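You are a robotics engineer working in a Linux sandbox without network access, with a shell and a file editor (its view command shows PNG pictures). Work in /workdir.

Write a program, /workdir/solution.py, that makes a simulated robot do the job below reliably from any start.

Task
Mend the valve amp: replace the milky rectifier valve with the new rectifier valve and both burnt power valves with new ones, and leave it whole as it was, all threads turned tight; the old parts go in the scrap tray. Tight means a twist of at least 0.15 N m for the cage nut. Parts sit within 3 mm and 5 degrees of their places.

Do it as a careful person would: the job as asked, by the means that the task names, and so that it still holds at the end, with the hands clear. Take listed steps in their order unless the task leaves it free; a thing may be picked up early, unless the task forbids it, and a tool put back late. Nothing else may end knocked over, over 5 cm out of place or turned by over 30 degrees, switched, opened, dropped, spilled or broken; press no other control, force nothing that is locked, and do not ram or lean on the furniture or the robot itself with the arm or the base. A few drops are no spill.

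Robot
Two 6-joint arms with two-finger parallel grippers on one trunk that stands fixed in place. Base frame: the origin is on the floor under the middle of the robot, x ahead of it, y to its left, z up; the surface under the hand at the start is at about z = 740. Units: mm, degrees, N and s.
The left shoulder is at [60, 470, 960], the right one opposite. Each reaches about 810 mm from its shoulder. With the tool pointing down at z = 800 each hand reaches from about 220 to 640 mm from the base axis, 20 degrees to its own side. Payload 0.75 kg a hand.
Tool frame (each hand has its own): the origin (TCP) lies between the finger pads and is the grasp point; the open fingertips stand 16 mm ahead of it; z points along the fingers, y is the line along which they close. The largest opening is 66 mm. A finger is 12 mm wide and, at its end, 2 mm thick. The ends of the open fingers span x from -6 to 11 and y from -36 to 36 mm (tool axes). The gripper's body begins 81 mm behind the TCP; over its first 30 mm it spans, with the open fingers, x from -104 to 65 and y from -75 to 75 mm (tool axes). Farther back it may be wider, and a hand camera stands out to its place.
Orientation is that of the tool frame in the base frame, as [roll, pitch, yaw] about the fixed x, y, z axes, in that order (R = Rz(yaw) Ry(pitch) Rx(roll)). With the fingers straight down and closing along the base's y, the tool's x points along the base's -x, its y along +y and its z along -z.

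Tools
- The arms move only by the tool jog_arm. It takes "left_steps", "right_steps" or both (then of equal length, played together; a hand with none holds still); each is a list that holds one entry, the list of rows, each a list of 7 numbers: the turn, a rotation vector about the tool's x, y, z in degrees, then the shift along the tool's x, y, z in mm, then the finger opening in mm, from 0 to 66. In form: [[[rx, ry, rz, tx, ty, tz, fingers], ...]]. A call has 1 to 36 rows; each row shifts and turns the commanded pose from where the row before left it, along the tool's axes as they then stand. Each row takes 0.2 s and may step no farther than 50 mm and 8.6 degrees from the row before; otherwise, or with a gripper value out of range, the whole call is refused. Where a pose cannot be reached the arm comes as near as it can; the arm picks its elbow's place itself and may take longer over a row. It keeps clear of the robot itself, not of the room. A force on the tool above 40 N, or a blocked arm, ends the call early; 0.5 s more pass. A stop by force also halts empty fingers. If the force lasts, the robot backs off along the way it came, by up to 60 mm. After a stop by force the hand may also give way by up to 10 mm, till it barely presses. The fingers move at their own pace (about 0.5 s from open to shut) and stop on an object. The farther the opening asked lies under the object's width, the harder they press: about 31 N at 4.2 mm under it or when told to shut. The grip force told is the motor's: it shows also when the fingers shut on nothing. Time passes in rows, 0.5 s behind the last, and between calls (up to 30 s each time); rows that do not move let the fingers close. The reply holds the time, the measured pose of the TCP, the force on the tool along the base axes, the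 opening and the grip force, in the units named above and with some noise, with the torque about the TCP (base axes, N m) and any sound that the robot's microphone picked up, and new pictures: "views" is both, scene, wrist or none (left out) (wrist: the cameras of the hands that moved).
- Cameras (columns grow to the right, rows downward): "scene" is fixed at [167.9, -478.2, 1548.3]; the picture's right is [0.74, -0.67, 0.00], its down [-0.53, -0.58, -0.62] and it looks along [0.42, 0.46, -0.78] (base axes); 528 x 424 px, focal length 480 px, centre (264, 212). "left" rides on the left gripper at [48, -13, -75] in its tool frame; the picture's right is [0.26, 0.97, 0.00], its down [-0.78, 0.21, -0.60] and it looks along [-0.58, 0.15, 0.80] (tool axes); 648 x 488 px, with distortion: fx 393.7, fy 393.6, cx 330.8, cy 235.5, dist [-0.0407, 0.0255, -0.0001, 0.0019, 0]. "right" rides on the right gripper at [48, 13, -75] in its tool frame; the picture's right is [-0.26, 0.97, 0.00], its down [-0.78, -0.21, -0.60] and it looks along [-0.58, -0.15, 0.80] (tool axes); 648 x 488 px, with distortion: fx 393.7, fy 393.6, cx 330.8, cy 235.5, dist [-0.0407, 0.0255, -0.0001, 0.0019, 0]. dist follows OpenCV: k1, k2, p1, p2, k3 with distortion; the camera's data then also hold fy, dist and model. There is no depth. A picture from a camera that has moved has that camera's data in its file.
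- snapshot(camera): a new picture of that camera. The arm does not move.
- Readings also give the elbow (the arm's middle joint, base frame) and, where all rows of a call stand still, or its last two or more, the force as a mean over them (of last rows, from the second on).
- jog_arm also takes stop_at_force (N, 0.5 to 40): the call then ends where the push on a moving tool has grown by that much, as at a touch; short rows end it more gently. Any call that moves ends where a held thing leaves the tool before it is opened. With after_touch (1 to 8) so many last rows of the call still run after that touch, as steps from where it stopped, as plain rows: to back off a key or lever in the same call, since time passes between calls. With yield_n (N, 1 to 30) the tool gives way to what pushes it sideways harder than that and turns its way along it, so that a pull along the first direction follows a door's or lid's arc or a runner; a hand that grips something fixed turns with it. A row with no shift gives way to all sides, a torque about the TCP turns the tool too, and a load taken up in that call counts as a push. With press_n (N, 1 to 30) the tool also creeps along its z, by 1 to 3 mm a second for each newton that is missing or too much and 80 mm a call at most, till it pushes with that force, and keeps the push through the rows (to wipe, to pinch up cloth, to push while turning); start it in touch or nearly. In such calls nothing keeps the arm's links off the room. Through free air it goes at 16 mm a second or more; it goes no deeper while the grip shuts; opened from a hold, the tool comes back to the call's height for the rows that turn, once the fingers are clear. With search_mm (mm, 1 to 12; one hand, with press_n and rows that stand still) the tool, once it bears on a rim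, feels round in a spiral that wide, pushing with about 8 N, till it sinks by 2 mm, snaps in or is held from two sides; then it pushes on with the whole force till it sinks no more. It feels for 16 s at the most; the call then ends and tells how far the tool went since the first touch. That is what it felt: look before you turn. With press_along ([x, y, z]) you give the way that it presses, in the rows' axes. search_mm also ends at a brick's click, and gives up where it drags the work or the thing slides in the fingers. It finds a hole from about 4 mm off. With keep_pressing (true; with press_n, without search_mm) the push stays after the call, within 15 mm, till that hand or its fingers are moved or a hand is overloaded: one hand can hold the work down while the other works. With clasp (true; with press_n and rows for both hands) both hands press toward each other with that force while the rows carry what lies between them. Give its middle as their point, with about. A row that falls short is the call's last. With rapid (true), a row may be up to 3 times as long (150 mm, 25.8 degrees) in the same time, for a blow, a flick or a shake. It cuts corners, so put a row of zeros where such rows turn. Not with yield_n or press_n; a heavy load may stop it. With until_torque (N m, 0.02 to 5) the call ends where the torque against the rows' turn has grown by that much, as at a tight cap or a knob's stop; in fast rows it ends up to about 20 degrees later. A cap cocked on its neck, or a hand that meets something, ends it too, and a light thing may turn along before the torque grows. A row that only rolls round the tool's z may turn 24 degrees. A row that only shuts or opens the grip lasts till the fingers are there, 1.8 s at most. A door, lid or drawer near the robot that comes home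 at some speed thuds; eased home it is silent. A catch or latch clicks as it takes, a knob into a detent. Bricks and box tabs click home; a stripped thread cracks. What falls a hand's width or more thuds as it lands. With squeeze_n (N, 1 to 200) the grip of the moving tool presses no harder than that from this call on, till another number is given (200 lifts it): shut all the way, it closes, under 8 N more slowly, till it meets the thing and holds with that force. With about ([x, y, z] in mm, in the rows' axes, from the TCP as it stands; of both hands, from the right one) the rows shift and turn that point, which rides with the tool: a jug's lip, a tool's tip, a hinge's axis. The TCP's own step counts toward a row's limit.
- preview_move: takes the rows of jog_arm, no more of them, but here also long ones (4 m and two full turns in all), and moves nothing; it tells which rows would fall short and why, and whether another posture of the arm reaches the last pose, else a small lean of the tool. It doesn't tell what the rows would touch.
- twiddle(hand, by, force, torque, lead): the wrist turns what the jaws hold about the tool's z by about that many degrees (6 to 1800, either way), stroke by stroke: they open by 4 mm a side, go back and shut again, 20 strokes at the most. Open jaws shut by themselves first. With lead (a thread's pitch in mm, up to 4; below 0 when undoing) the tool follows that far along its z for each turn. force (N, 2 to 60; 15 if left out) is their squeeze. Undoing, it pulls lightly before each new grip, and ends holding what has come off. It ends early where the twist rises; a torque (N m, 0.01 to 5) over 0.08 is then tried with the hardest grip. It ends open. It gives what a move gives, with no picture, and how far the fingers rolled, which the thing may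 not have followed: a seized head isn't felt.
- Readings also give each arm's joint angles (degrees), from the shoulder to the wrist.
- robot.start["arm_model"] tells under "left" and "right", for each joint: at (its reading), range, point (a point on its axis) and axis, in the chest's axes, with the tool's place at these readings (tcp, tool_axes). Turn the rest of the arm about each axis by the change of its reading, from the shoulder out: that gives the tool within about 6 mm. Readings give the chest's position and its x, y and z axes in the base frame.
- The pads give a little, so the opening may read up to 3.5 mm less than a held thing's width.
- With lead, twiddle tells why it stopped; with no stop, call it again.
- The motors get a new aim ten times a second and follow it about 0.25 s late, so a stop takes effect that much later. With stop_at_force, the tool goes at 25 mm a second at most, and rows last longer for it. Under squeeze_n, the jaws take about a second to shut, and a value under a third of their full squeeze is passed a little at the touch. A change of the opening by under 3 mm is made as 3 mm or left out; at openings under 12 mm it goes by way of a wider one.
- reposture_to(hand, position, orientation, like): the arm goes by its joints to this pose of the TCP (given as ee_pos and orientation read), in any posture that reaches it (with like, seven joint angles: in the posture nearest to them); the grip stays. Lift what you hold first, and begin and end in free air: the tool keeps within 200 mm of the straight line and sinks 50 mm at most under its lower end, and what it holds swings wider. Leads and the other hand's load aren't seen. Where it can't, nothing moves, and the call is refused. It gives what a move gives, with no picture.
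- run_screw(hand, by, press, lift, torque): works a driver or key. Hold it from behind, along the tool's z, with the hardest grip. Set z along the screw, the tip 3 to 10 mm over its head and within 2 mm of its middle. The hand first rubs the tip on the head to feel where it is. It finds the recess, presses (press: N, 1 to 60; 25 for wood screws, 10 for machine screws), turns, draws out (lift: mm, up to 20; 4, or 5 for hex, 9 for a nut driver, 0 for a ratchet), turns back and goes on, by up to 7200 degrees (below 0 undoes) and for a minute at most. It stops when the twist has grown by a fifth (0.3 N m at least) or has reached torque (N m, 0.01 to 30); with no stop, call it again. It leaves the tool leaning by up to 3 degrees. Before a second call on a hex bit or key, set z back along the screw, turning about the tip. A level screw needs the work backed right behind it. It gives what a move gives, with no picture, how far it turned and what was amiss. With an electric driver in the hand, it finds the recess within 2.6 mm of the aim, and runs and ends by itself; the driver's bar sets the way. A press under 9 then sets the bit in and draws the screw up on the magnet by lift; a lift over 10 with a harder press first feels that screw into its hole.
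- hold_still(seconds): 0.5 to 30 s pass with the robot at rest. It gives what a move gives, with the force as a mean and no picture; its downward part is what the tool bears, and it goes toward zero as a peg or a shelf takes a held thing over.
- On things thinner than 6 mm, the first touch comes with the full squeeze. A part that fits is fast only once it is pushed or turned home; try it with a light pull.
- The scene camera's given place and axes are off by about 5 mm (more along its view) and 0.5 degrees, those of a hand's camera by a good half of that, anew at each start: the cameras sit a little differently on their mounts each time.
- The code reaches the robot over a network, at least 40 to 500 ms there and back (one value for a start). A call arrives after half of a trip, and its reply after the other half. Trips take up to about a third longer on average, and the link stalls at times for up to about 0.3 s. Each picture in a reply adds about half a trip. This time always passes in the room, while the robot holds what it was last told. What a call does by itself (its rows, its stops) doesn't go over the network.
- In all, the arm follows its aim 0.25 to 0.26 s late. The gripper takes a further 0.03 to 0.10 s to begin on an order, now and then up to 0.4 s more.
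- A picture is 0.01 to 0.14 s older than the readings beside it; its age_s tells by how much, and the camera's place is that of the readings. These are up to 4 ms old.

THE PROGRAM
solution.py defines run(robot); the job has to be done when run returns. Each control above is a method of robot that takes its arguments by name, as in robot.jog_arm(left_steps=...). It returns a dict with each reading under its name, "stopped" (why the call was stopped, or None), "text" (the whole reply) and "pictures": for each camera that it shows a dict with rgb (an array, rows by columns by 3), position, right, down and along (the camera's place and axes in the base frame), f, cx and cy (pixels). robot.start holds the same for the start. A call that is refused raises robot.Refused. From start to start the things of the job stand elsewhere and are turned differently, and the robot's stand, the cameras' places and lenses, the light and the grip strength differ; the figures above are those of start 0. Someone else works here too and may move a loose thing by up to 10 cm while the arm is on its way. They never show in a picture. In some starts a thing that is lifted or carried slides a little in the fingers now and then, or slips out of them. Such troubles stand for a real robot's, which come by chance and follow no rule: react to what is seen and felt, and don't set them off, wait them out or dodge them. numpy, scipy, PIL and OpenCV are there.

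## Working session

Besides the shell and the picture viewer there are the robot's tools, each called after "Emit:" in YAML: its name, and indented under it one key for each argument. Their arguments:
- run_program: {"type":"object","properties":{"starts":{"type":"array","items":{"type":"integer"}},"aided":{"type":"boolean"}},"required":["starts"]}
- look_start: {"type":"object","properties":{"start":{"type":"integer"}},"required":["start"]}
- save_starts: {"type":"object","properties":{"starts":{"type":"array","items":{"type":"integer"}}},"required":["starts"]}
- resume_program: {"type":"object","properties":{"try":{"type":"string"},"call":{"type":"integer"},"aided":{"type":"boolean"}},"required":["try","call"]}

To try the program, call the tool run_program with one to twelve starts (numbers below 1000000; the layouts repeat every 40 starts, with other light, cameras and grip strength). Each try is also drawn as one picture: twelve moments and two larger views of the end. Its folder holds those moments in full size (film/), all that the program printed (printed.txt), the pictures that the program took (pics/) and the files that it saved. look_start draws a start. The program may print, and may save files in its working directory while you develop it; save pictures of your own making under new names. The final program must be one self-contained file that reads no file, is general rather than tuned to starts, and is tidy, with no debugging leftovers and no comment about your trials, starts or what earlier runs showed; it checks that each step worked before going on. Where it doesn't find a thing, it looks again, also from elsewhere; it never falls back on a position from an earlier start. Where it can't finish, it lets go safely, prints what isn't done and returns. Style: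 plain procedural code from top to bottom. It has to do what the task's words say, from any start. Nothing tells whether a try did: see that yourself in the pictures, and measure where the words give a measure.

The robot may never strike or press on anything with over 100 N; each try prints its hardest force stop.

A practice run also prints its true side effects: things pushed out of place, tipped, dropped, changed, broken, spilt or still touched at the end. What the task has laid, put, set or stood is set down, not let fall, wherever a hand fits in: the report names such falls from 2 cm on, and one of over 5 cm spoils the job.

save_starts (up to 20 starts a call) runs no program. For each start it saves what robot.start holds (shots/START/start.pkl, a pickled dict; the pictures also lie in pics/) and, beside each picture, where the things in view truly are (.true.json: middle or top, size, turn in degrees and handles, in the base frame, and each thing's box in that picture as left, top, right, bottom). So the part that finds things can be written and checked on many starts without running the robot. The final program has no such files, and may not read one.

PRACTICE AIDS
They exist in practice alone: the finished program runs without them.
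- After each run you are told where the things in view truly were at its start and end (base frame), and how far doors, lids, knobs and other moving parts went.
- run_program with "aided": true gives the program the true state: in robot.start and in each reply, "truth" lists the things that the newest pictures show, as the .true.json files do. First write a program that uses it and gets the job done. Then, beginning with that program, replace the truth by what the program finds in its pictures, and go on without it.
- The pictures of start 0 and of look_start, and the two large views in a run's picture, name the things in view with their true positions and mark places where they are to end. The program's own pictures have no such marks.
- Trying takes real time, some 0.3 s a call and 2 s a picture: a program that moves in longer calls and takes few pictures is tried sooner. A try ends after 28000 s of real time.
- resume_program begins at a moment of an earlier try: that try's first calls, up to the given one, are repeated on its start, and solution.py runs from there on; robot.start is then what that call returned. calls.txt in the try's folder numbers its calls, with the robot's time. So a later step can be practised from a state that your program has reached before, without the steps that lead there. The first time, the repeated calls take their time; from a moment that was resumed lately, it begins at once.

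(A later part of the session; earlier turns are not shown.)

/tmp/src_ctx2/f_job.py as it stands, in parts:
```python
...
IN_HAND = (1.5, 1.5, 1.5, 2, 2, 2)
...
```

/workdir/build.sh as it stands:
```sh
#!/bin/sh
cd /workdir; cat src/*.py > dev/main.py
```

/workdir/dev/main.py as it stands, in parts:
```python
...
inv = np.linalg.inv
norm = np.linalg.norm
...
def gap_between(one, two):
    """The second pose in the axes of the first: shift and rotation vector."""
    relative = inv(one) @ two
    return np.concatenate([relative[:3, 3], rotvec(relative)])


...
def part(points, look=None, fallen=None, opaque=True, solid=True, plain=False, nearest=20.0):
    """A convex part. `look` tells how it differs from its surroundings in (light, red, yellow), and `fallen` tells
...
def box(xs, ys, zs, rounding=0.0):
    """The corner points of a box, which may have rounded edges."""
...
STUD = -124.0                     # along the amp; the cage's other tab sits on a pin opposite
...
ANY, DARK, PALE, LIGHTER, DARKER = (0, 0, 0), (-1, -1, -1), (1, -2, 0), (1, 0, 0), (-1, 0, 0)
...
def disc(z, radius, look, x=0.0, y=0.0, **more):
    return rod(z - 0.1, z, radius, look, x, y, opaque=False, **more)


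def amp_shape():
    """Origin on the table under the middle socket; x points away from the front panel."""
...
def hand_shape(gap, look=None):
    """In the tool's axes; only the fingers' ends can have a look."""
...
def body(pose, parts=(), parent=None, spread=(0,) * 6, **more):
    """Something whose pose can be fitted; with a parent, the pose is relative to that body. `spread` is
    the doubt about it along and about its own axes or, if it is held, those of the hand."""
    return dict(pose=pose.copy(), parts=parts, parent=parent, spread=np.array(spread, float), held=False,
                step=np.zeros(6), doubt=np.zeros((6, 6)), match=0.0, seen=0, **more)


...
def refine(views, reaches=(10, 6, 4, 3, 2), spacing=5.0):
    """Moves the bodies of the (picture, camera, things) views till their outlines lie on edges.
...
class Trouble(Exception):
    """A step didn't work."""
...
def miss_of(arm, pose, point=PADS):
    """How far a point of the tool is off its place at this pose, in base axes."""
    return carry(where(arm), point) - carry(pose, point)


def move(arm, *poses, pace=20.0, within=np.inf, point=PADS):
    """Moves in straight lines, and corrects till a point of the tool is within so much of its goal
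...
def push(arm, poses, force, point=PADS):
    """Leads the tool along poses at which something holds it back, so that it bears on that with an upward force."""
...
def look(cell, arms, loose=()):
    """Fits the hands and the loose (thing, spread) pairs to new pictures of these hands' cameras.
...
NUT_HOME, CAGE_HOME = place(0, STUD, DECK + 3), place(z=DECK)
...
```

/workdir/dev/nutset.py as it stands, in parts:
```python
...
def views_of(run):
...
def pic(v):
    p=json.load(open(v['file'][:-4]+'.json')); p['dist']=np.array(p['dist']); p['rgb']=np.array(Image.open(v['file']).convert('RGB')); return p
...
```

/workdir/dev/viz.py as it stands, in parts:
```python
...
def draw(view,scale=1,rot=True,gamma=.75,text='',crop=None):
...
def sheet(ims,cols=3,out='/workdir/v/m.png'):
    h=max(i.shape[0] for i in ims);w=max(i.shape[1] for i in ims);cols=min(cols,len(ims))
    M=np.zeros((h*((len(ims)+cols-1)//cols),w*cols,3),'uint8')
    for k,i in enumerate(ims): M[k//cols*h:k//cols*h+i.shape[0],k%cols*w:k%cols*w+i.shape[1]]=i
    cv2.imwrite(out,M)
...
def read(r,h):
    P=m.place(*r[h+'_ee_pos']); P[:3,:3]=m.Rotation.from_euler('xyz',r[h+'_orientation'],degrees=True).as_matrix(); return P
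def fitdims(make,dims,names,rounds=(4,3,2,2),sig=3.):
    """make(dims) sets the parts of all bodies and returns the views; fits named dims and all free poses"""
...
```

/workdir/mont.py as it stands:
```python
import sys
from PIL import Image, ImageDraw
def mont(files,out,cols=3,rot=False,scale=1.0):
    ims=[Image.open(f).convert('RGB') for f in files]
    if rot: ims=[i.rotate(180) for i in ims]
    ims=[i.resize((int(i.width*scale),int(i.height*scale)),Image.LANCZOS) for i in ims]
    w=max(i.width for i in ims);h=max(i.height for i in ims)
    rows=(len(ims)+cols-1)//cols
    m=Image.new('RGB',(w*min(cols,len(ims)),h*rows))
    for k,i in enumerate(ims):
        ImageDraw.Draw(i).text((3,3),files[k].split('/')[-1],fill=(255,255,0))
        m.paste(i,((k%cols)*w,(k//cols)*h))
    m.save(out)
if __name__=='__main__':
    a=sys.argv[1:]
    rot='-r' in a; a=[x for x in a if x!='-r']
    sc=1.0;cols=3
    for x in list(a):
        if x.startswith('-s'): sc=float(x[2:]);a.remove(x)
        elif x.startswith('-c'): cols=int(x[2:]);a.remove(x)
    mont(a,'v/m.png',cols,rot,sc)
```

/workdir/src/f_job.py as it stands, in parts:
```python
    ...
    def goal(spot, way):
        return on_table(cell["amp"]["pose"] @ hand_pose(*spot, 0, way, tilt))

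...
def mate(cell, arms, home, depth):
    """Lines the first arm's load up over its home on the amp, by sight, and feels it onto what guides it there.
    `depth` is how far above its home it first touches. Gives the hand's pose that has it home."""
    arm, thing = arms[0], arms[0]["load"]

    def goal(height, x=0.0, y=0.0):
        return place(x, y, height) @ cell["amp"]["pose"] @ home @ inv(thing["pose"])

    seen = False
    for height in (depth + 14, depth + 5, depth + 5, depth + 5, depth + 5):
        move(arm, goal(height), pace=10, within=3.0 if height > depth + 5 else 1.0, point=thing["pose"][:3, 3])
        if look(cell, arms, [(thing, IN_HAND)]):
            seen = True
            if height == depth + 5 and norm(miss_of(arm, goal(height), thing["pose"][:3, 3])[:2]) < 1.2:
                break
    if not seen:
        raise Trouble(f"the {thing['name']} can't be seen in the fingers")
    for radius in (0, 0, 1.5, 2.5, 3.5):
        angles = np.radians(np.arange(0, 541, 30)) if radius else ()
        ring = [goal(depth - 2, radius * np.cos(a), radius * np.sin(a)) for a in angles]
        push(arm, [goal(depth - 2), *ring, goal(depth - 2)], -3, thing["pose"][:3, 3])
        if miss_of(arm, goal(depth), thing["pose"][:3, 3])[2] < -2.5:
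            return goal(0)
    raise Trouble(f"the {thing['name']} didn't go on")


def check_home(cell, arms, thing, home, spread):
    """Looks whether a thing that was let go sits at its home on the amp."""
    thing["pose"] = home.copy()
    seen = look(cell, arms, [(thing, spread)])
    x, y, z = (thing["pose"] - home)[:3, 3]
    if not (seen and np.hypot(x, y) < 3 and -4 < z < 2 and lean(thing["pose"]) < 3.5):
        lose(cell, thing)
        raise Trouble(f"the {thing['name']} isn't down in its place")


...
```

```bash
cd /workdir && python3 dev/matestat.py cage '042_start1[02]' '043_*'; python3 dev/matestat.py new '043_*';  python3 dev/matestat.py nut '043_*' '038_*'
```

```text
042_start10 cage 1 hover [ 1.5  0.7 75.7  0.3 -0.2  0.1] touch [-0.1 -0.9 65.3 -0.2 -0.1  0.1] end [ 2.   0.9 53.3  0.2 -0.3 -0.1]
042_start12 cage 1 hover [ 0.6  0.1 73.2  0.1 -0.2  0.2] touch [-0.8 -1.8 60.6 -0.6  0.1 -0.1] end [ 1.5  0.4 53.5  0.3 -0.2 -0.2]
043_start68 cage 5 hover [-0.8 -0.7 73.  -0.1  0.1  0. ] touch [ 2.8  1.4 70.   0.3 -0.4 -0.3] end [ 2.3  3.1 69.2  0.5 -0.4 -0.1]
043_start68 cage 4 hover [-0.1  1.2 73.9  0.2  0.1  0. ] touch [ 1.8  1.7 69.4  0.7 -0.2 -0.2] end [-0.2  9.7 61.7  1.7 -0.4 -0. ]
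043_start68 cage 3 hover [ 0.   1.1 72.6  0.  -0.1  0.1] touch [ 0.3  2.3 67.7  0.2 -0.5  0.3] end [ 0.4  2.  54.7  0.5 -0.2  0. ]
043_start69 cage 1 hover [-0.3  1.2 73.5  0.2 -0.1  0. ] touch [-0.6 -0.  63.9 -0.3  0.   0. ] end [ 0.5  1.9 53.5  0.3 -0.1 -0.1]
043_start70 cage 4 hover [-0.8  0.2 73.2 -0.1  0.4 -0.2] touch [ 1.2  1.4 69.6  0.5 -0.1 -0.1] end [ 1.3  1.6 54.6  0.7 -0.1 -0.4]
043_start71 cage 1 hover [ 0.1  0.3 73.9  0.  -0.2 -0.2] touch [-0.8 -1.3 63.9 -0.3  0.1 -0.1] end [ 0.4  1.6 54.4  0.5 -0.2 -0.1]
043_start72 cage 1 hover [ 0.5 -0.5 72.9 -0.2  0.1 -0.1] touch [-1.3 -1.8 62.8 -0.4  0.2  0.2] end [ 0.4  1.5 54.6  0.5  0.   0.1]
043_start74 cage 1 hover [ 0.3 -0.  72.4 -0.  -0.2  0.3] touch [-2.4 -0.7 62.1 -0.3  0.2  0.1] end [ 0.1  1.2 54.5  0.3  0.1 -0.3]
043_start75 cage 2 hover [-0.3  0.5 73.6  0.2  0.   0. ] touch [-0.5 -0.5 67.1 -0.3 -0.3  0. ] end [ 1.1  0.7 53.   0.1 -0.2 -0.2]
043_start76 cage 1 hover [ 0.2 -0.3 73.9 -0.3 -0.4  0.2] touch [-0.7 -1.2 61.2 -0.4  0.1  0.2] end [ 0.8  1.5 53.3  0.4 -0.2  0.1]
043_start78 cage 1 hover [-0.8 -0.1 73.1 -0.  -0.1  0.1] touch [-1.4 -1.5 63.5 -0.4  0.3 -0. ] end [ 0.4  1.  54.5  0.3  0.1 -0.1]
043_start79 cage 1 hover [-0.3  0.5 74.   0.   0.  -0.1] touch [-1.1 -1.4 60.  -0.4  0.2  0. ] end [ 0.2  0.3 54.2  0.2  0.1  0. ]
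043_start68 new0 1 hover [-0.9 57.6 71.5  0.1  0.  -0. ] touch [-1.7 56.7 59.5 -0.3  0.2 -0. ] end [-0.6 57.6 56.9  0.1  0.   0.1]
043_start68 new1 1 hover [ 0.4 -0.1 71.4 -0.1 -0.1  0. ] touch [-0.8 -0.3 63.4 -0.2 -0.  -0.1] end [-0.4  0.3 56.5  0.1 -0.1  0.1]
043_start68 new2 1 hover [  0.4 -57.3  71.4  -0.    0.   -0.1] touch [ -0.5 -57.   63.5   0.   -0.1  -0.1] end [  0.1 -56.9  56.5   0.1  -0.1  -0.1]
043_start69 new0 1 hover [-0.9 56.9 72.6 -0.1  0.1 -0.1] touch [-1.3 57.4 62.4  0.   0.2 -0.2] end [-0.8 58.1 56.5  0.1 -0.1 -0.1]
043_start69 new1 1 hover [-0.5 -0.5 71.7 -0.3  0.2  0.2] touch [-0.3 -0.7 64.9 -0.1 -0.1  0.2] end [-0.5  0.1 56.3  0.1 -0.2 -0. ]
043_start69 new2 1 hover [  0.1 -56.9  73.1  -0.1  -0.2  -0.3] touch [ -1.1 -57.3  61.3  -0.3   0.1   0.3] end [  0.  -56.8  56.   -0.   -0.2   0.1]
043_start70 new0 1 hover [-0.2 57.4 72.7  0.2 -0.1  0.1] touch [-1.7 55.9 59.2 -0.4  0.4 -0. ] end [-0.3 56.8 56.3 -0.2 -0.   0.1]
043_start70 new1 1 hover [ 0.5 -0.6 73.1 -0.1 -0.2  0.1] touch [-0.8 -1.5 65.1 -0.3  0.   0. ] end [ 0.1 -1.2 56.6  0.  -0.3 -0.1]
043_start70 new2 1 hover [  0.2 -57.1  72.8   0.   -0.1   0.2] touch [ -1.6 -58.8  62.1  -0.3   0.    0.3] end [ -0.3 -57.9  56.7   0.1  -0.2   0.1]
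043_start71 new0 1 hover [ 0.2 57.1 73.5  0.1  0.  -0.3] touch [-0.9 56.7 64.5 -0.   0.2 -0.1] end [-0.  56.4 56.4 -0.  -0.1 -0.1]
043_start71 new1 1 hover [ 0.1 -0.6 72.9  0.  -0.1 -0.2] touch [-0.4 -1.  62.7 -0.2  0.   0. ] end [ 0.6 -1.  56.4 -0.  -0.2  0.1]
043_start71 new2 1 hover [  0.2 -57.9  72.3  -0.2  -0.1   0.4] touch [ -0.6 -58.4  64.9  -0.3  -0.2   0.3] end [  0.3 -58.3  56.3  -0.1  -0.2  -0.2]
043_start72 new0 1 hover [-0.  56.  72.8 -0.  -0.1 -0.1] touch [-0.5 55.9 61.5 -0.2  0.2 -0.1] end [ 0.2 56.8 55.8  0.2 -0.1  0.2]
043_start72 new1 1 hover [-0.1 -0.  71.6  0.1 -0.1 -0. ] touch [-0.3 -1.2 64.7 -0.2  0.1 -0. ] end [ 0.4 -0.9 55.9 -0.1 -0.1  0.3]
043_start72 new2 1 hover [  0.8 -57.2  73.6   0.1  -0.1  -0.1] touch [ -0.3 -58.4  62.3  -0.4   0.1   0.1] end [  0.8 -58.2  55.6  -0.2  -0.2   0.2]
043_start74 new0 1 hover [-0.5 56.4 72.3  0.1 -0.2  0.1] touch [-2.  56.2 61.9 -0.2  0.3  0.1] end [-0.9 56.5 56.4  0.  -0.  -0.1]
043_start74 new1 1 hover [-0.5  0.8 72.6  0.   0.1  0.4] touch [-1.3 -0.9 61.9 -0.3  0.3 -0. ] end [-0.2 -0.2 55.8 -0.  -0.   0.1]
043_start74 new2 1 hover [ -0.3 -57.3  72.9  -0.2   0.1  -0.1] touch [ -1.4 -58.   60.4  -0.5   0.3   0.2] end [ -0.4 -56.7  55.7   0.1   0.1   0.1]
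043_start75 new0 1 hover [-0.  56.5 75.1 -0.1  0.   0.1] touch [-1.  56.8 62.6 -0.3  0.3 -0.1] end [-0.2 57.2 56.2 -0.  -0.1  0. ]
043_start75 new1 3 hover [ 0.4  0.4 73.2 -0.  -0.1 -0.1] touch [-1.3 -1.5 66.  -0.1  0.2 -0.1] end [-0.3 -0.7 56.6 -0.1 -0.1  0.2]
043_start75 new2 1 hover [  0.1 -56.7  72.5   0.1   0.1   0.1] touch [ -0.2 -58.1  65.5  -0.1   0.1   0. ] end [ -0.  -57.5  56.1  -0.1  -0.1  -0.1]
043_start76 new0 1 hover [ 0.3 56.6 72.4  0.  -0.  -0.1] touch [-1.6 56.6 62.2 -0.3  0.5 -0.1] end [-1.1 57.5 56.1  0.1  0.1  0.1]
043_start76 new1 1 hover [-0.6 -0.7 72.5 -0.1  0.2 -0.4] touch [-1.1 -0.2 65.  -0.   0.1 -0.1] end [-0.4  0.1 55.6  0.1 -0.2  0.1]
043_start76 new2 1 hover [  0.4 -56.5  72.3  -0.1  -0.1   0.2] touch [ -0.9 -57.7  62.6  -0.2   0.1   0. ] end [ -0.4 -57.2  55.9  -0.    0.1  -0.1]
043_start78 new0 1 hover [ 0.3 56.2 73.8  0.  -0.2 -0.2] touch [-1.3 55.6 65.2 -0.3  0.3  0.1] end [-1.  56.9 55.9 -0.2  0.1 -0. ]
043_start78 new1 1 hover [ 0.4 -0.8 73.7 -0.2 -0.1  0. ] touch [-0.9 -1.2 61.1 -0.3  0.3  0. ] end [-0.3 -0.4 55.7 -0.1 -0.1  0. ]
043_start78 new2 1 hover [ -0.7 -56.7  72.8   0.    0.1   0.4] touch [ -1.2 -58.3  61.7  -0.4   0.6   0.1] end [ -0.2 -57.2  55.9  -0.1   0.    0. ]
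043_start79 new0 1 hover [-0.5 57.5 73.5  0.2  0.2  0. ] touch [-1.3 56.2 57.9 -0.3  0.5 -0. ] end [ 0.1 57.6 56.   0.2 -0.1 -0. ]
043_start79 new1 1 hover [-0.   0.  74.  -0.2  0.  -0. ] touch [-0.9 -0.9 61.4 -0.3  0.3  0. ] end [-0.1 -0.5 56.  -0.1 -0.   0.1]
043_start79 new2 1 hover [  0.6 -56.7  71.7   0.   -0.1   0.2] touch [ -0.5 -58.   62.5  -0.2   0.2  -0. ] end [  0.2 -57.3  56.    0.   -0.2  -0.2]
038_start19 nut 2 hover [   0.  -123.5   74.5    0.2   -0.1   -0. ] touch [  -0.9 -123.9   67.9    0.1   -0.    -0.2] end [  -1.7 -123.1   61.8    0.     0.2    0.2]
038_start20 nut 2 hover [   0.1 -123.5   73.     0.    -0.1   -0.2] touch [  -0.2 -124.1   67.6   -0.1   -0.    -0.2] end [   0.1 -123.4   61.7    0.     0.    -0.2]
038_start23 nut 1 hover [  -0.3 -124.    73.5   -0.     0.1   -0.1] touch [   1.8 -125.4   65.4   -0.1   -0.3    0. ] end [   1.9 -125.4   65.3   -0.    -0.3    0.2]
038_start24 nut 1 hover [  -0.7 -123.8   73.7   -0.3   -0.1    0.1] touch [  -0.9 -124.4   65.    -0.2    0.3   -0.1] end [  -0.6 -123.9   61.8   -0.2    0.2   -0.3]
038_start25 nut 1 hover [   0.4 -123.1   74.8    0.1   -0.3    0.1] touch [  -1.2 -123.3   65.6   -0.    -0.1    0.1] end [  -0.5 -124.1   61.8   -0.2   -0.     0.2]
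038_start26 nut 1 hover [   0.9 -123.7   73.3   -0.1   -0.2   -0.2] touch [  -0.9 -123.9   65.1   -0.2    0.1    0.1] end [  -0.4 -123.3   60.8    0.    -0.     0. ]
038_start27 nut 2 hover [  -0.5 -123.6   72.6    0.     0.2    0.1] touch [  -1.2 -125.1   68.    -0.2    0.1    0.1] end [  -0.7 -123.3   61.2    0.     0.2   -0. ]
038_start73 nut 1 hover [  -0.  -124.9   74.7    0.2   -0.     0.1] touch [  -0.2 -123.6   65.5   -0.     0.1    0.1] end [   0.4 -124.    62.3   -0.1   -0.     0. ]
043_start68 nut 2 hover [  -0.2 -123.6   73.9   -0.1    0.     0.1] touch [  -0.4 -123.2   67.7    0.2   -0.2    0.1] end [  -0.8 -122.4   62.3    0.3    0.1   -0.1]
043_start69 nut 1 hover [   0.4 -123.2   74.7   -0.1   -0.    -0. ] touch [  -0.8 -124.1   65.7   -0.1   -0.1    0. ] end [  -0.4 -123.5   62.1   -0.1    0.    -0.1]
043_start70 nut 1 hover [   0.7 -123.9   73.7   -0.1   -0.1   -0. ] touch [  -0.4 -124.7   65.6   -0.1    0.1    0.1] end [   0.2 -124.8   63.1   -0.    -0.     0. ]
043_start71 nut 1 hover [   0.5 -123.4   74.9    0.2    0.3   -0.1] touch [   0.4 -123.9   66.     0.2    0.    -0.1] end [   0.7 -123.5   62.9    0.3   -0.1   -0.2]
043_start72 nut 3 hover [   0.1 -124.    74.8   -0.1   -0.1   -0.4] touch [   0.3 -123.5   68.1    0.1   -0.    -0. ] end [   1.2 -123.5   62.4    0.3   -0.1   -0.2]
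043_start74 nut 1 hover [  -0.6 -123.4   74.7    0.     0.2    0.2] touch [  -0.7 -124.2   64.7   -0.3    0.4   -0. ] end [  -0.3 -123.9   63.3   -0.     0.3   -0.2]
043_start75 nut 1 hover [  -0.1 -124.    73.1    0.2    0.1    0.1] touch [  -0.9 -123.9   63.7   -0.     0.3    0.1] end [  -0.4 -123.6   61.5   -0.1    0.3    0. ]
043_start76 nut 1 hover [  -0.6 -123.9   74.1   -0.     0.    -0. ] touch [  -0.9 -124.5   64.4   -0.1    0.1    0. ] end [  -0.4 -124.5   62.6    0.     0.2   -0.1]
043_start78 nut 1 hover [   0.4 -124.1   75.2   -0.     0.1   -0.3] touch [  -0.7 -124.3   66.    -0.3    0.2   -0.1] end [  -0.5 -124.2   62.6   -0.2    0.2   -0.1]
043_start79 nut 2 hover [   0.6 -124.    73.2   -0.2   -0.2    0.2] touch [   0.1 -123.8   67.1   -0.1   -0.1   -0. ] end [   0.1 -124.4   62.7   -0.1    0.1   -0.1]
```

```bash
cd /workdir && grep -h "HOME cage" runs/03[58]*/trace.txt runs/04*/trace.txt | awk '{$1="";$2="";print}' | tr -d '[]' | awk '{print $3,$4,$5,$6,$7,$8}' | python3 -c "
import sys,numpy as np
a=np.loadtxt(sys.stdin); print(len(a),a.mean(0).round(2),a.std(0).round(2))"; grep -h "HOME nut" runs/04*/trace.txt | awk '{$1="";$2="";print}' | tr -d '[]' | awk '{print $3,$4,$5,$6,$7,$8}' | python3 -c "
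import sys,numpy as np
a=np.loadtxt(sys.stdin); print(len(a),a.mean(0).round(2),a.std(0).round(2))"; python3 mont.py -c2 runs/043_start68/fit_386_0.jpg runs/043_start68/fit_386_1.jpg runs/043_start68/fit_475_0.jpg runs/043_start68/fit_475_1.jpg
```

```text
15 [-0.33  0.16 -0.37  0.06  0.    0.  ] [0.25 0.17 0.38 0.06 0.06 0.  ]ValueError: could not convert string to float: 'True'

The above exception was the direct cause of the following exception:

Traceback (most recent call last):
  File "<string>", line 3, in <module>
    a=np.loadtxt(sys.stdin); print(len(a),a.mean(0).round(2),a.std(0).round(2))
ValueError: could not convert string 'True' to float64 at row 0, column 1.
```

View /workdir/v/m.png

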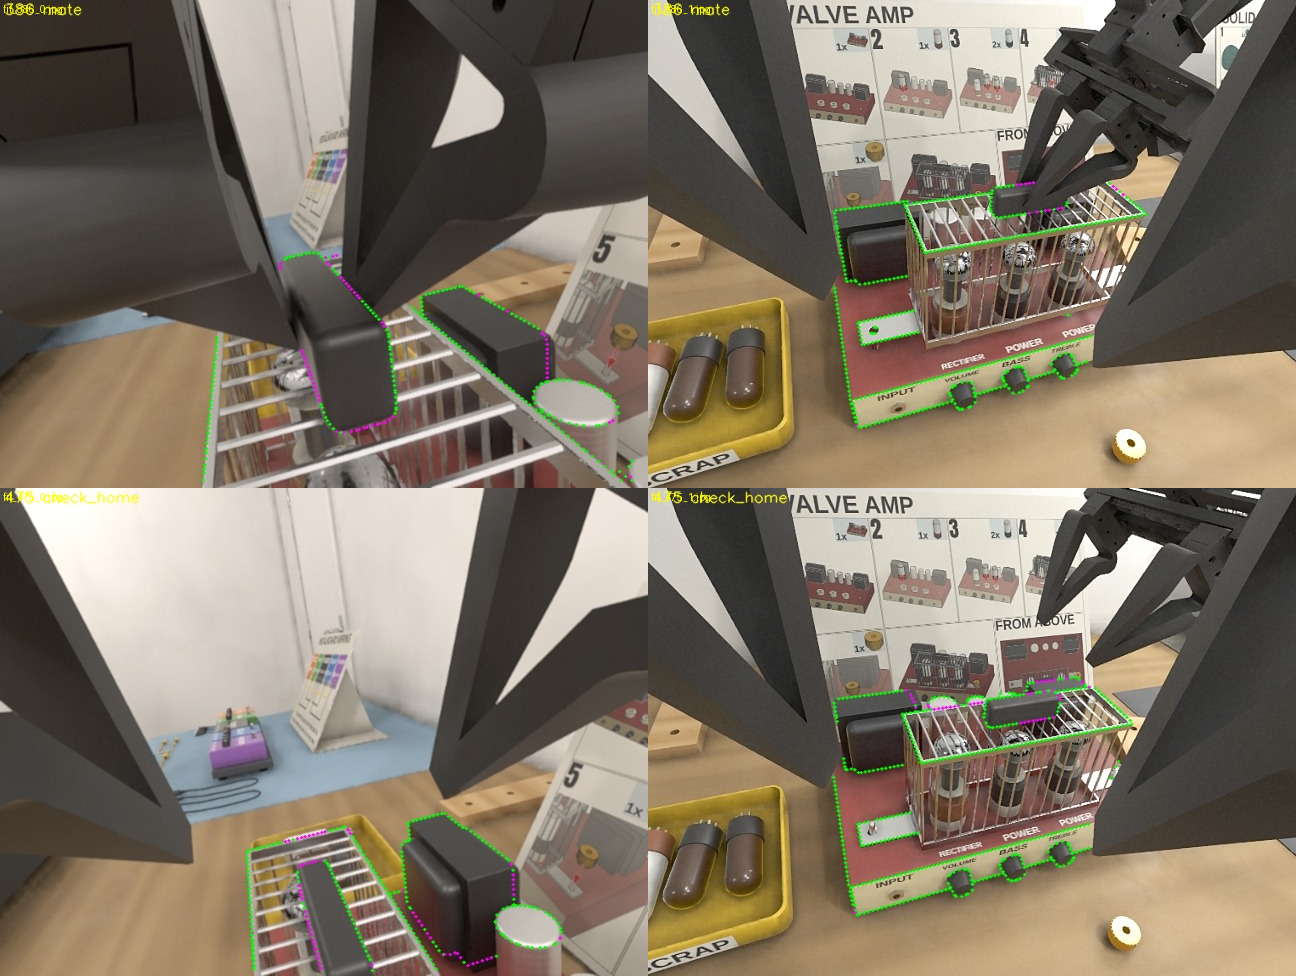

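```bash
cd /workdir && grep -H "HOME cage" runs/038*/trace.txt runs/04*/trace.txt | sed 's/runs.//; s/.trace.txt:.*HOME//'
```

```text
038_start0 cage True [ 0.5 -0.5 -0.6 -0.5 -0.3 -0.4]
038_start19 cage True [ 1.3  0.5 -1.5  0.1 -0.1 -0.2]
038_start20 cage True [ 0.7 -0.5 -0.3 -0.6 -0.4 -0.5]
038_start23 cage True [ 0.3  0.6 -1.8 -0.  -0.4 -0.2]
038_start24 cage True [ 0.4 -0.2 -0.4 -0.5 -0.3 -0.6]
038_start25 cage True [ 1.  -1.  -0.5 -0.6 -0.3 -0.4]
038_start26 cage True [ 1.1 -0.4 -0.4 -0.6 -0.2 -0.4]
038_start27 cage True [ 0.9 -1.7 -0.4 -0.7 -0.3 -0.5]
038_start73 cage False [ 1.1  0.7 -1.8  0.3 -0.1 -0.2]
038_start73 cage False [ 1.6  0.8 -1.7  0.2 -0.1 -0. ]
038_start73 cage True [ 1.   0.5 -1.  -0.  -0.2 -0.2]
040_start27 cage [ 0.6  0.4  0.2 -0.4 -0.3 -0.1]
040_start8 cage [ 0.6  0.5  0.  -0.2 -0.3 -0. ]
041_start7 cage [ 0.6  0.5  0.1 -0.2 -0.3 -0.1]
042_start10 cage [ 0.9 -0.5 -0.2 -0.5 -0.4 -0.3]
042_start12 cage [ 0.9 -0.7 -0.5 -0.6 -0.3 -0.3]
043_start68 cage [ 0.6  0.4  0.2 -0.1 -0.2 -0.1]
043_start69 cage [ 0.9 -0.2 -0.3 -0.5 -0.3 -0.3]
043_start70 cage [ 1.1  0.1  0.  -0.4 -0.6 -0.1]
043_start71 cage [-0.4  0.6  0.4 -0.3 -0.3 -0.1]
043_start72 cage [-0.1  0.6  0.6 -0.2 -0.4  0.1]
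043_start74 cage [ 0.5  0.9  0.  -0.1 -0.3 -0.2]
043_start75 cage [ 0.8 -0.  -1.2 -0.2 -0.4 -0.4]
043_start76 cage [ 0.7 -0.  -0.8 -0.3 -0.2 -0.3]
043_start78 cage [ 0.7  0.6  0.2 -0.1 -0.3  0. ]
043_start79 cage [ 0.6  0.2  0.2 -0.3 -0.4 -0. ]
```

```bash
cd /workdir && sed -n 60,90p dev/viz.py
```

```text
                if dep(r['camera'],b) or dep(r['thing'],b): c[o:o2]=(m.misfit(r)-e[o:o2])*b['spread'][a]/.01
            b['step'][a]-=.01; cols.append(c)
        for n in names:
            d=dict(dims);d[n]+=.02;make(d);setpts();cols.append((meas()-e)/.02*sig)
        make(dims);setpts()
        J=np.array(cols).T;clear=np.concatenate([r['clear'] for r in rims])
        known=np.r_[[b['step'][a]/b['spread'][a] for b,a in free],np.zeros(len(names))];x=np.zeros(J.shape[1])
        for sc in reach*np.array([.6,.4,.3,.25,.25,.25]):
            w=clear/(1+((e+J@x)/sc)**2)**2;H=J.T*w@J+np.eye(len(x));x=-np.linalg.solve(H,J.T@(w*e)+known)
        for (b,a),v in zip(free,x): b['step'][a]+=v*b['spread'][a]
        for n,v in zip(names,x[len(free):]): dims[n]+=v*sig
        sd=np.sqrt(np.diag(np.linalg.inv(H)))[len(free):]*sig
        res=e+J@x
    print('inl',(clear*(abs(res)<1.2)).sum()/len(e),'mad',np.median(abs(res[clear>.5])))
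    print(', '.join(f'{n}={dims[n]:.2f}({s:.2f})' for n,s in zip(names,sd)))
    return make(dims)
```

```bash
cd /workdir && cat > dev/cagefit.py <<'E'
import sys,glob; sys.path.insert(0,'/workdir/dev')
import nutset, viz, main as m; from main import *
V=[]
for d in sorted(glob.glob('/workdir/runs/043*')):
    W=nutset.views_of(d.split('/')[-1])
    home=[v for v in W if 'cage' in v['things'] and norm(gap_between(v['things']['amp']@CAGE_HOME,v['things']['cage']))<3 and v['ok']]
    late=[v for v in home if v['caller']=='check_home']
    early=[v for v in home if v['call']<125 and v['caller']=='sight']
    V+=late[:2]+early[-2:]+early[:1]
print(len(V),[(v['caller'][:5],v['arm'][0]) for v in V[:5]])
def shape(d):
    parts = [part(box((-28.5, 28.5), (-87.5, 87.5), (0, 99)), fallen=PALE), part(box((-d['hx'], d['hx']), (-d['hy'], d['hy']), (d['h0'], d['h1']), d['hr']), DARK),
             part(box((-d['tx'], d['tx']), (-d['ty'], d['ty']), (d['tz'], d['tz']+.1)), ANY, opaque=False)]
    for side in (-1, 1):
        parts += [part(box((-d['bx'], d['bx']), (80 * side, d['by'] * side), (d['bz']-.1, d['bz'])), PALE), disc(d['bz'], 3.3, DARKER, y=side * STUD)]
    return parts
dims=dict(hx=6.7,hy=30,h0=100,h1=120,hr=3,tx=29.1,ty=88.1,tz=100.1,bx=12,by=135,bz=2.9)
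cage=body(CAGE_HOME,shape(dims)); amp=body(np.eye(4),amp_shape()); views=[]
for v in V:
    p=nutset.pic(v); cam=body(inv(v['things']['amp'])@v['cam'],spread=(1,1,1,.3,.3,.3))
    hands=[body(inv(v['things']['amp'])@P,hand_shape(g)) for P,g in v['hands'].values()]
    views.append((p,cam,[amp,cage]+hands)); refine(views[-1:]); p.pop(('gradients',6),None)
def make(d):
    new=shape(d)
    for a,b in zip(cage['parts'],new): a.update(points=b['points'])
    return views
viz.fitdims(make,dims,[n for n in dims if n!='hr'],rounds=(4,3,2,2))
cage['parts']=shape(dims)
viz.sheet([viz.draw(v) for v in views[:4]],2)
E
timeout 570 python3 dev/cagefit.py
```

```text
50 [('check', 'r'), ('check', 'l'), ('sight', 'r'), ('sight', 'r'), ('sight', 'r')]
inl 0.8141591998309825 mad 0.19185866126670686
hx=6.80(0.02), hy=29.80(0.08), h0=100.06(0.08), h1=120.17(0.06), tx=29.13(0.02), ty=88.62(0.06), tz=99.84(0.04), bx=11.92(0.03), by=135.70(0.06), bz=3.46(0.10)
```

View /workdir/v/m.png

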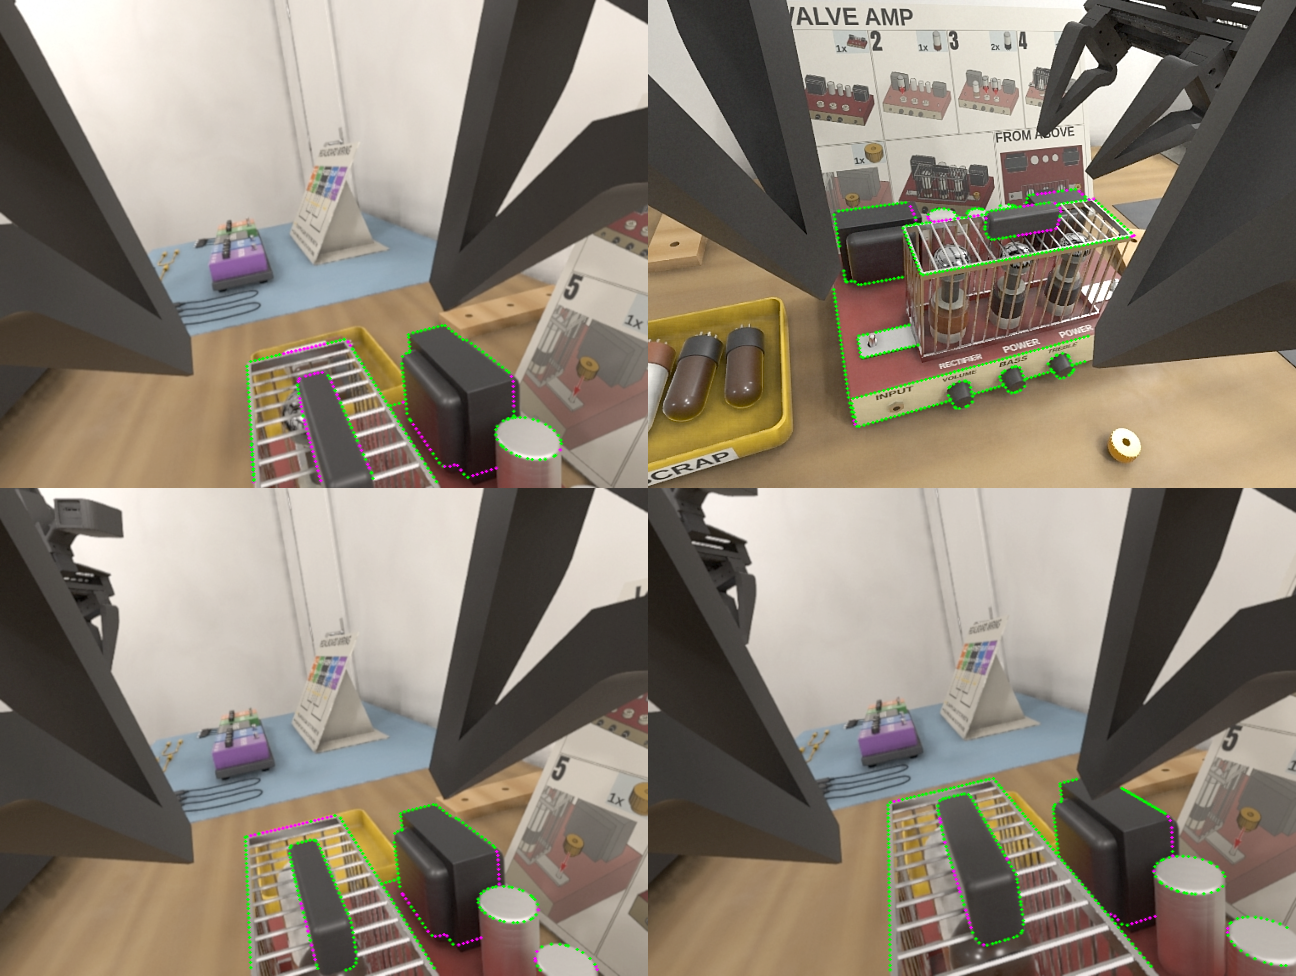

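```bash
cd /workdir && python3 - <<'E'
F='src/f_job.py'
s=open(F).read()
old=s[s.index("    seen = False\n    for height in (depth + 14"):s.index("def check_home")]
new='''    def foot():
        return thing["pose"][:3, 3]

    move(arm, goal(depth + 14), pace=10, within=3, point=foot())
    seen = look(cell, arms, [(thing, IN_HAND)])
    for x, y in ((0, 0), (0, -1.2), (-1.2, 0), (0, 1.2), (1.2, 0)):
        for _ in range(4):
            move(arm, goal(depth + 5, x, y), pace=10, within=1, point=foot())
            if look(cell, arms, [(thing, IN_HAND)]):
                seen = True
                if norm(miss_of(arm, goal(depth + 5, x, y), foot())[:2]) < 1.2:
                    break
        if not seen:
            raise Trouble(f"the {thing['name']} can't be seen in the fingers")
        ring = [(x + 1.5 * np.cos(angle), y + 1.5 * np.sin(angle)) for angle in np.radians(range(0, 541, 30))]
        for wiggle in [], [], ring:
            push(arm, [goal(depth - 2, *spot) for spot in ((x, y), *wiggle, (x, y))], -3, foot())
            if miss_of(arm, goal(depth), foot())[2] < -2.5:
                return goal(0)
    raise Trouble(f"the {thing['name']} didn't go on")


'''
open(F,'w').write(s.replace(old,new))
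E
./build.sh; grep -H "Trouble" runs/02[0-9]*/printed.txt runs/03[0-57-9]*/printed.txt runs/04[013]*/printed.txt | grep -v Traceback | sed 's/runs.//; s/.printed.txt//' | cut -c1-150
```

```text
020_start2:    raise Trouble(f"the {thing['name']} isn't in its place")
020_start2:main.Trouble: the cage isn't in its place
021_start3:    raise Trouble(f"the {arm['name']} arm was stopped: {reply['stopped'] or 'out of reach'}")
021_start3:main.Trouble: the right arm was stopped: stopped in row 4 (right hand): the force on the tool passed its limit at 44 N (the readings are fr
023_start3:    raise Trouble(f"the {arm['name']} arm was stopped: {reply['stopped'] or 'out of reach'}")
023_start3:main.Trouble: the right arm was stopped: out of reach
024_start3:    raise Trouble(f"the {arm['name']} arm was stopped: {reply['stopped'] or 'out of reach'}")
024_start3:main.Trouble: the right arm was stopped: stopped in row 26 (right hand): the force on the tool passed its limit at 40 N (the readings are f
026_start3:    raise Trouble(f"the {arm['name']} arm was stopped: {reply['stopped'] or 'out of reach'}")
026_start3:main.Trouble: the right arm was stopped: stopped in row 1 (right hand): the held thing left the tool; the commanded pose is now the measure
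028_start21:    raise Trouble(f"the {arm['name']} arm finds no clear way")
028_start21:main.Trouble: the right arm finds no clear way
028_start5:    raise Trouble(f"the {arm['name']} arm finds no clear way")
028_start5:main.Trouble: the right arm finds no clear way
032_start12:    raise Trouble(f"the {thing['name']} isn't in its place")
032_start12:main.Trouble: the nut isn't in its place
033_start12:    raise Trouble("the nut doesn't come tight")
033_start12:main.Trouble: the nut doesn't come tight
035_start21:[339] Trouble: the cage isn't down on the amp.
035_start7:[89] Trouble: the right arm was stopped: stopped in row 5 (right hand): the held thing left the tool; the commanded pose is now the measure
035_start7:[95] Trouble: the cage can't be reached.
035_start7:[98] Trouble: the cage can't be reached.
035_start7:[101] Trouble: the cage can't be reached.
035_start7:[104] Trouble: the cage can't be reached.
037_start73:Trouble: the cage didn't go on.
037_start73:Trouble: the nut isn't on its stud.
038_start0:[91] Trouble: the right arm was stopped: stopped in row 17 (right hand): the held thing left the tool; the commanded pose is now the measur
038_start0:[371] Trouble: the nut wasn't found.
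038_start0:[387] Trouble: the nut wasn't found.
038_start0:[403] Trouble: the nut wasn't found.
038_start0:[419] Trouble: the nut wasn't found.
038_start18:[116] Trouble: the right arm was stopped: stopped in row 6 (right hand): the held thing left the tool; the commanded pose is now the measu
038_start18:[305] Trouble: the cage isn't in its place.
038_start18:[321] Trouble: the cage isn't in its place.
038_start18:[337] Trouble: the cage isn't in its place.
038_start18:[353] Trouble: the cage isn't in its place.
038_start73:[331] Trouble: the cage isn't down on the amp.
038_start73:[372] Trouble: the cage isn't down on the amp.
039_start7:[131] Trouble: the nut isn't where it was.
039_start7:[141] Trouble: the nut isn't where it was.
039_start7:[151] Trouble: the nut isn't where it was.
039_start7:[161] Trouble: the nut isn't where it was.
039_start7:[171] Trouble: the nut isn't where it was.
039_start7:[181] Trouble: the nut isn't where it was.
039_start7:[192] Trouble: the right arm can't reach its place.
043_start68:[121] Trouble: the right arm was stopped: stopped in row 22 (right hand): the held thing left the tool; the commanded pose is now the meas
043_start68:[148] Trouble: the right arm was stopped: stopped in row 7 (right hand): the held thing left the tool; the commanded pose is now the measu
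043_start68:[391] Trouble: the cage didn't go on.
043_start68:[426] Trouble: the cage isn't down in its place.
043_start78:[122] Trouble: the right arm was stopped: stopped in row 5 (right hand): the held thing left the tool; the commanded pose is now the measu
```

```bash
cd /workdir && wc -l src/*.py && cat /tmp/two.sh && cat build.sh
```

```text
  104 src/a_geom.py
   99 src/b_shapes.py
  375 src/c_vision.py
  277 src/d_arm.py
  238 src/e_look.py
  416 src/f_job.py
   51 src/g_run.py
 1560 total
export OMP_NUM_THREADS=1 OPENBLAS_NUM_THREADS=1; f=$1; shift; (timeout 570 python3 $f 0 2 "$@" > /tmp/s0.txt 2>&1 &  timeout 570 python3 $f 1 2 "$@" > /tmp/s1.txt 2>&1; wait); cat /tmp/s0.txt /tmp/s1.txt | sort -k2,2
#!/bin/sh
cd /workdir; cat src/*.py > dev/main.py
```

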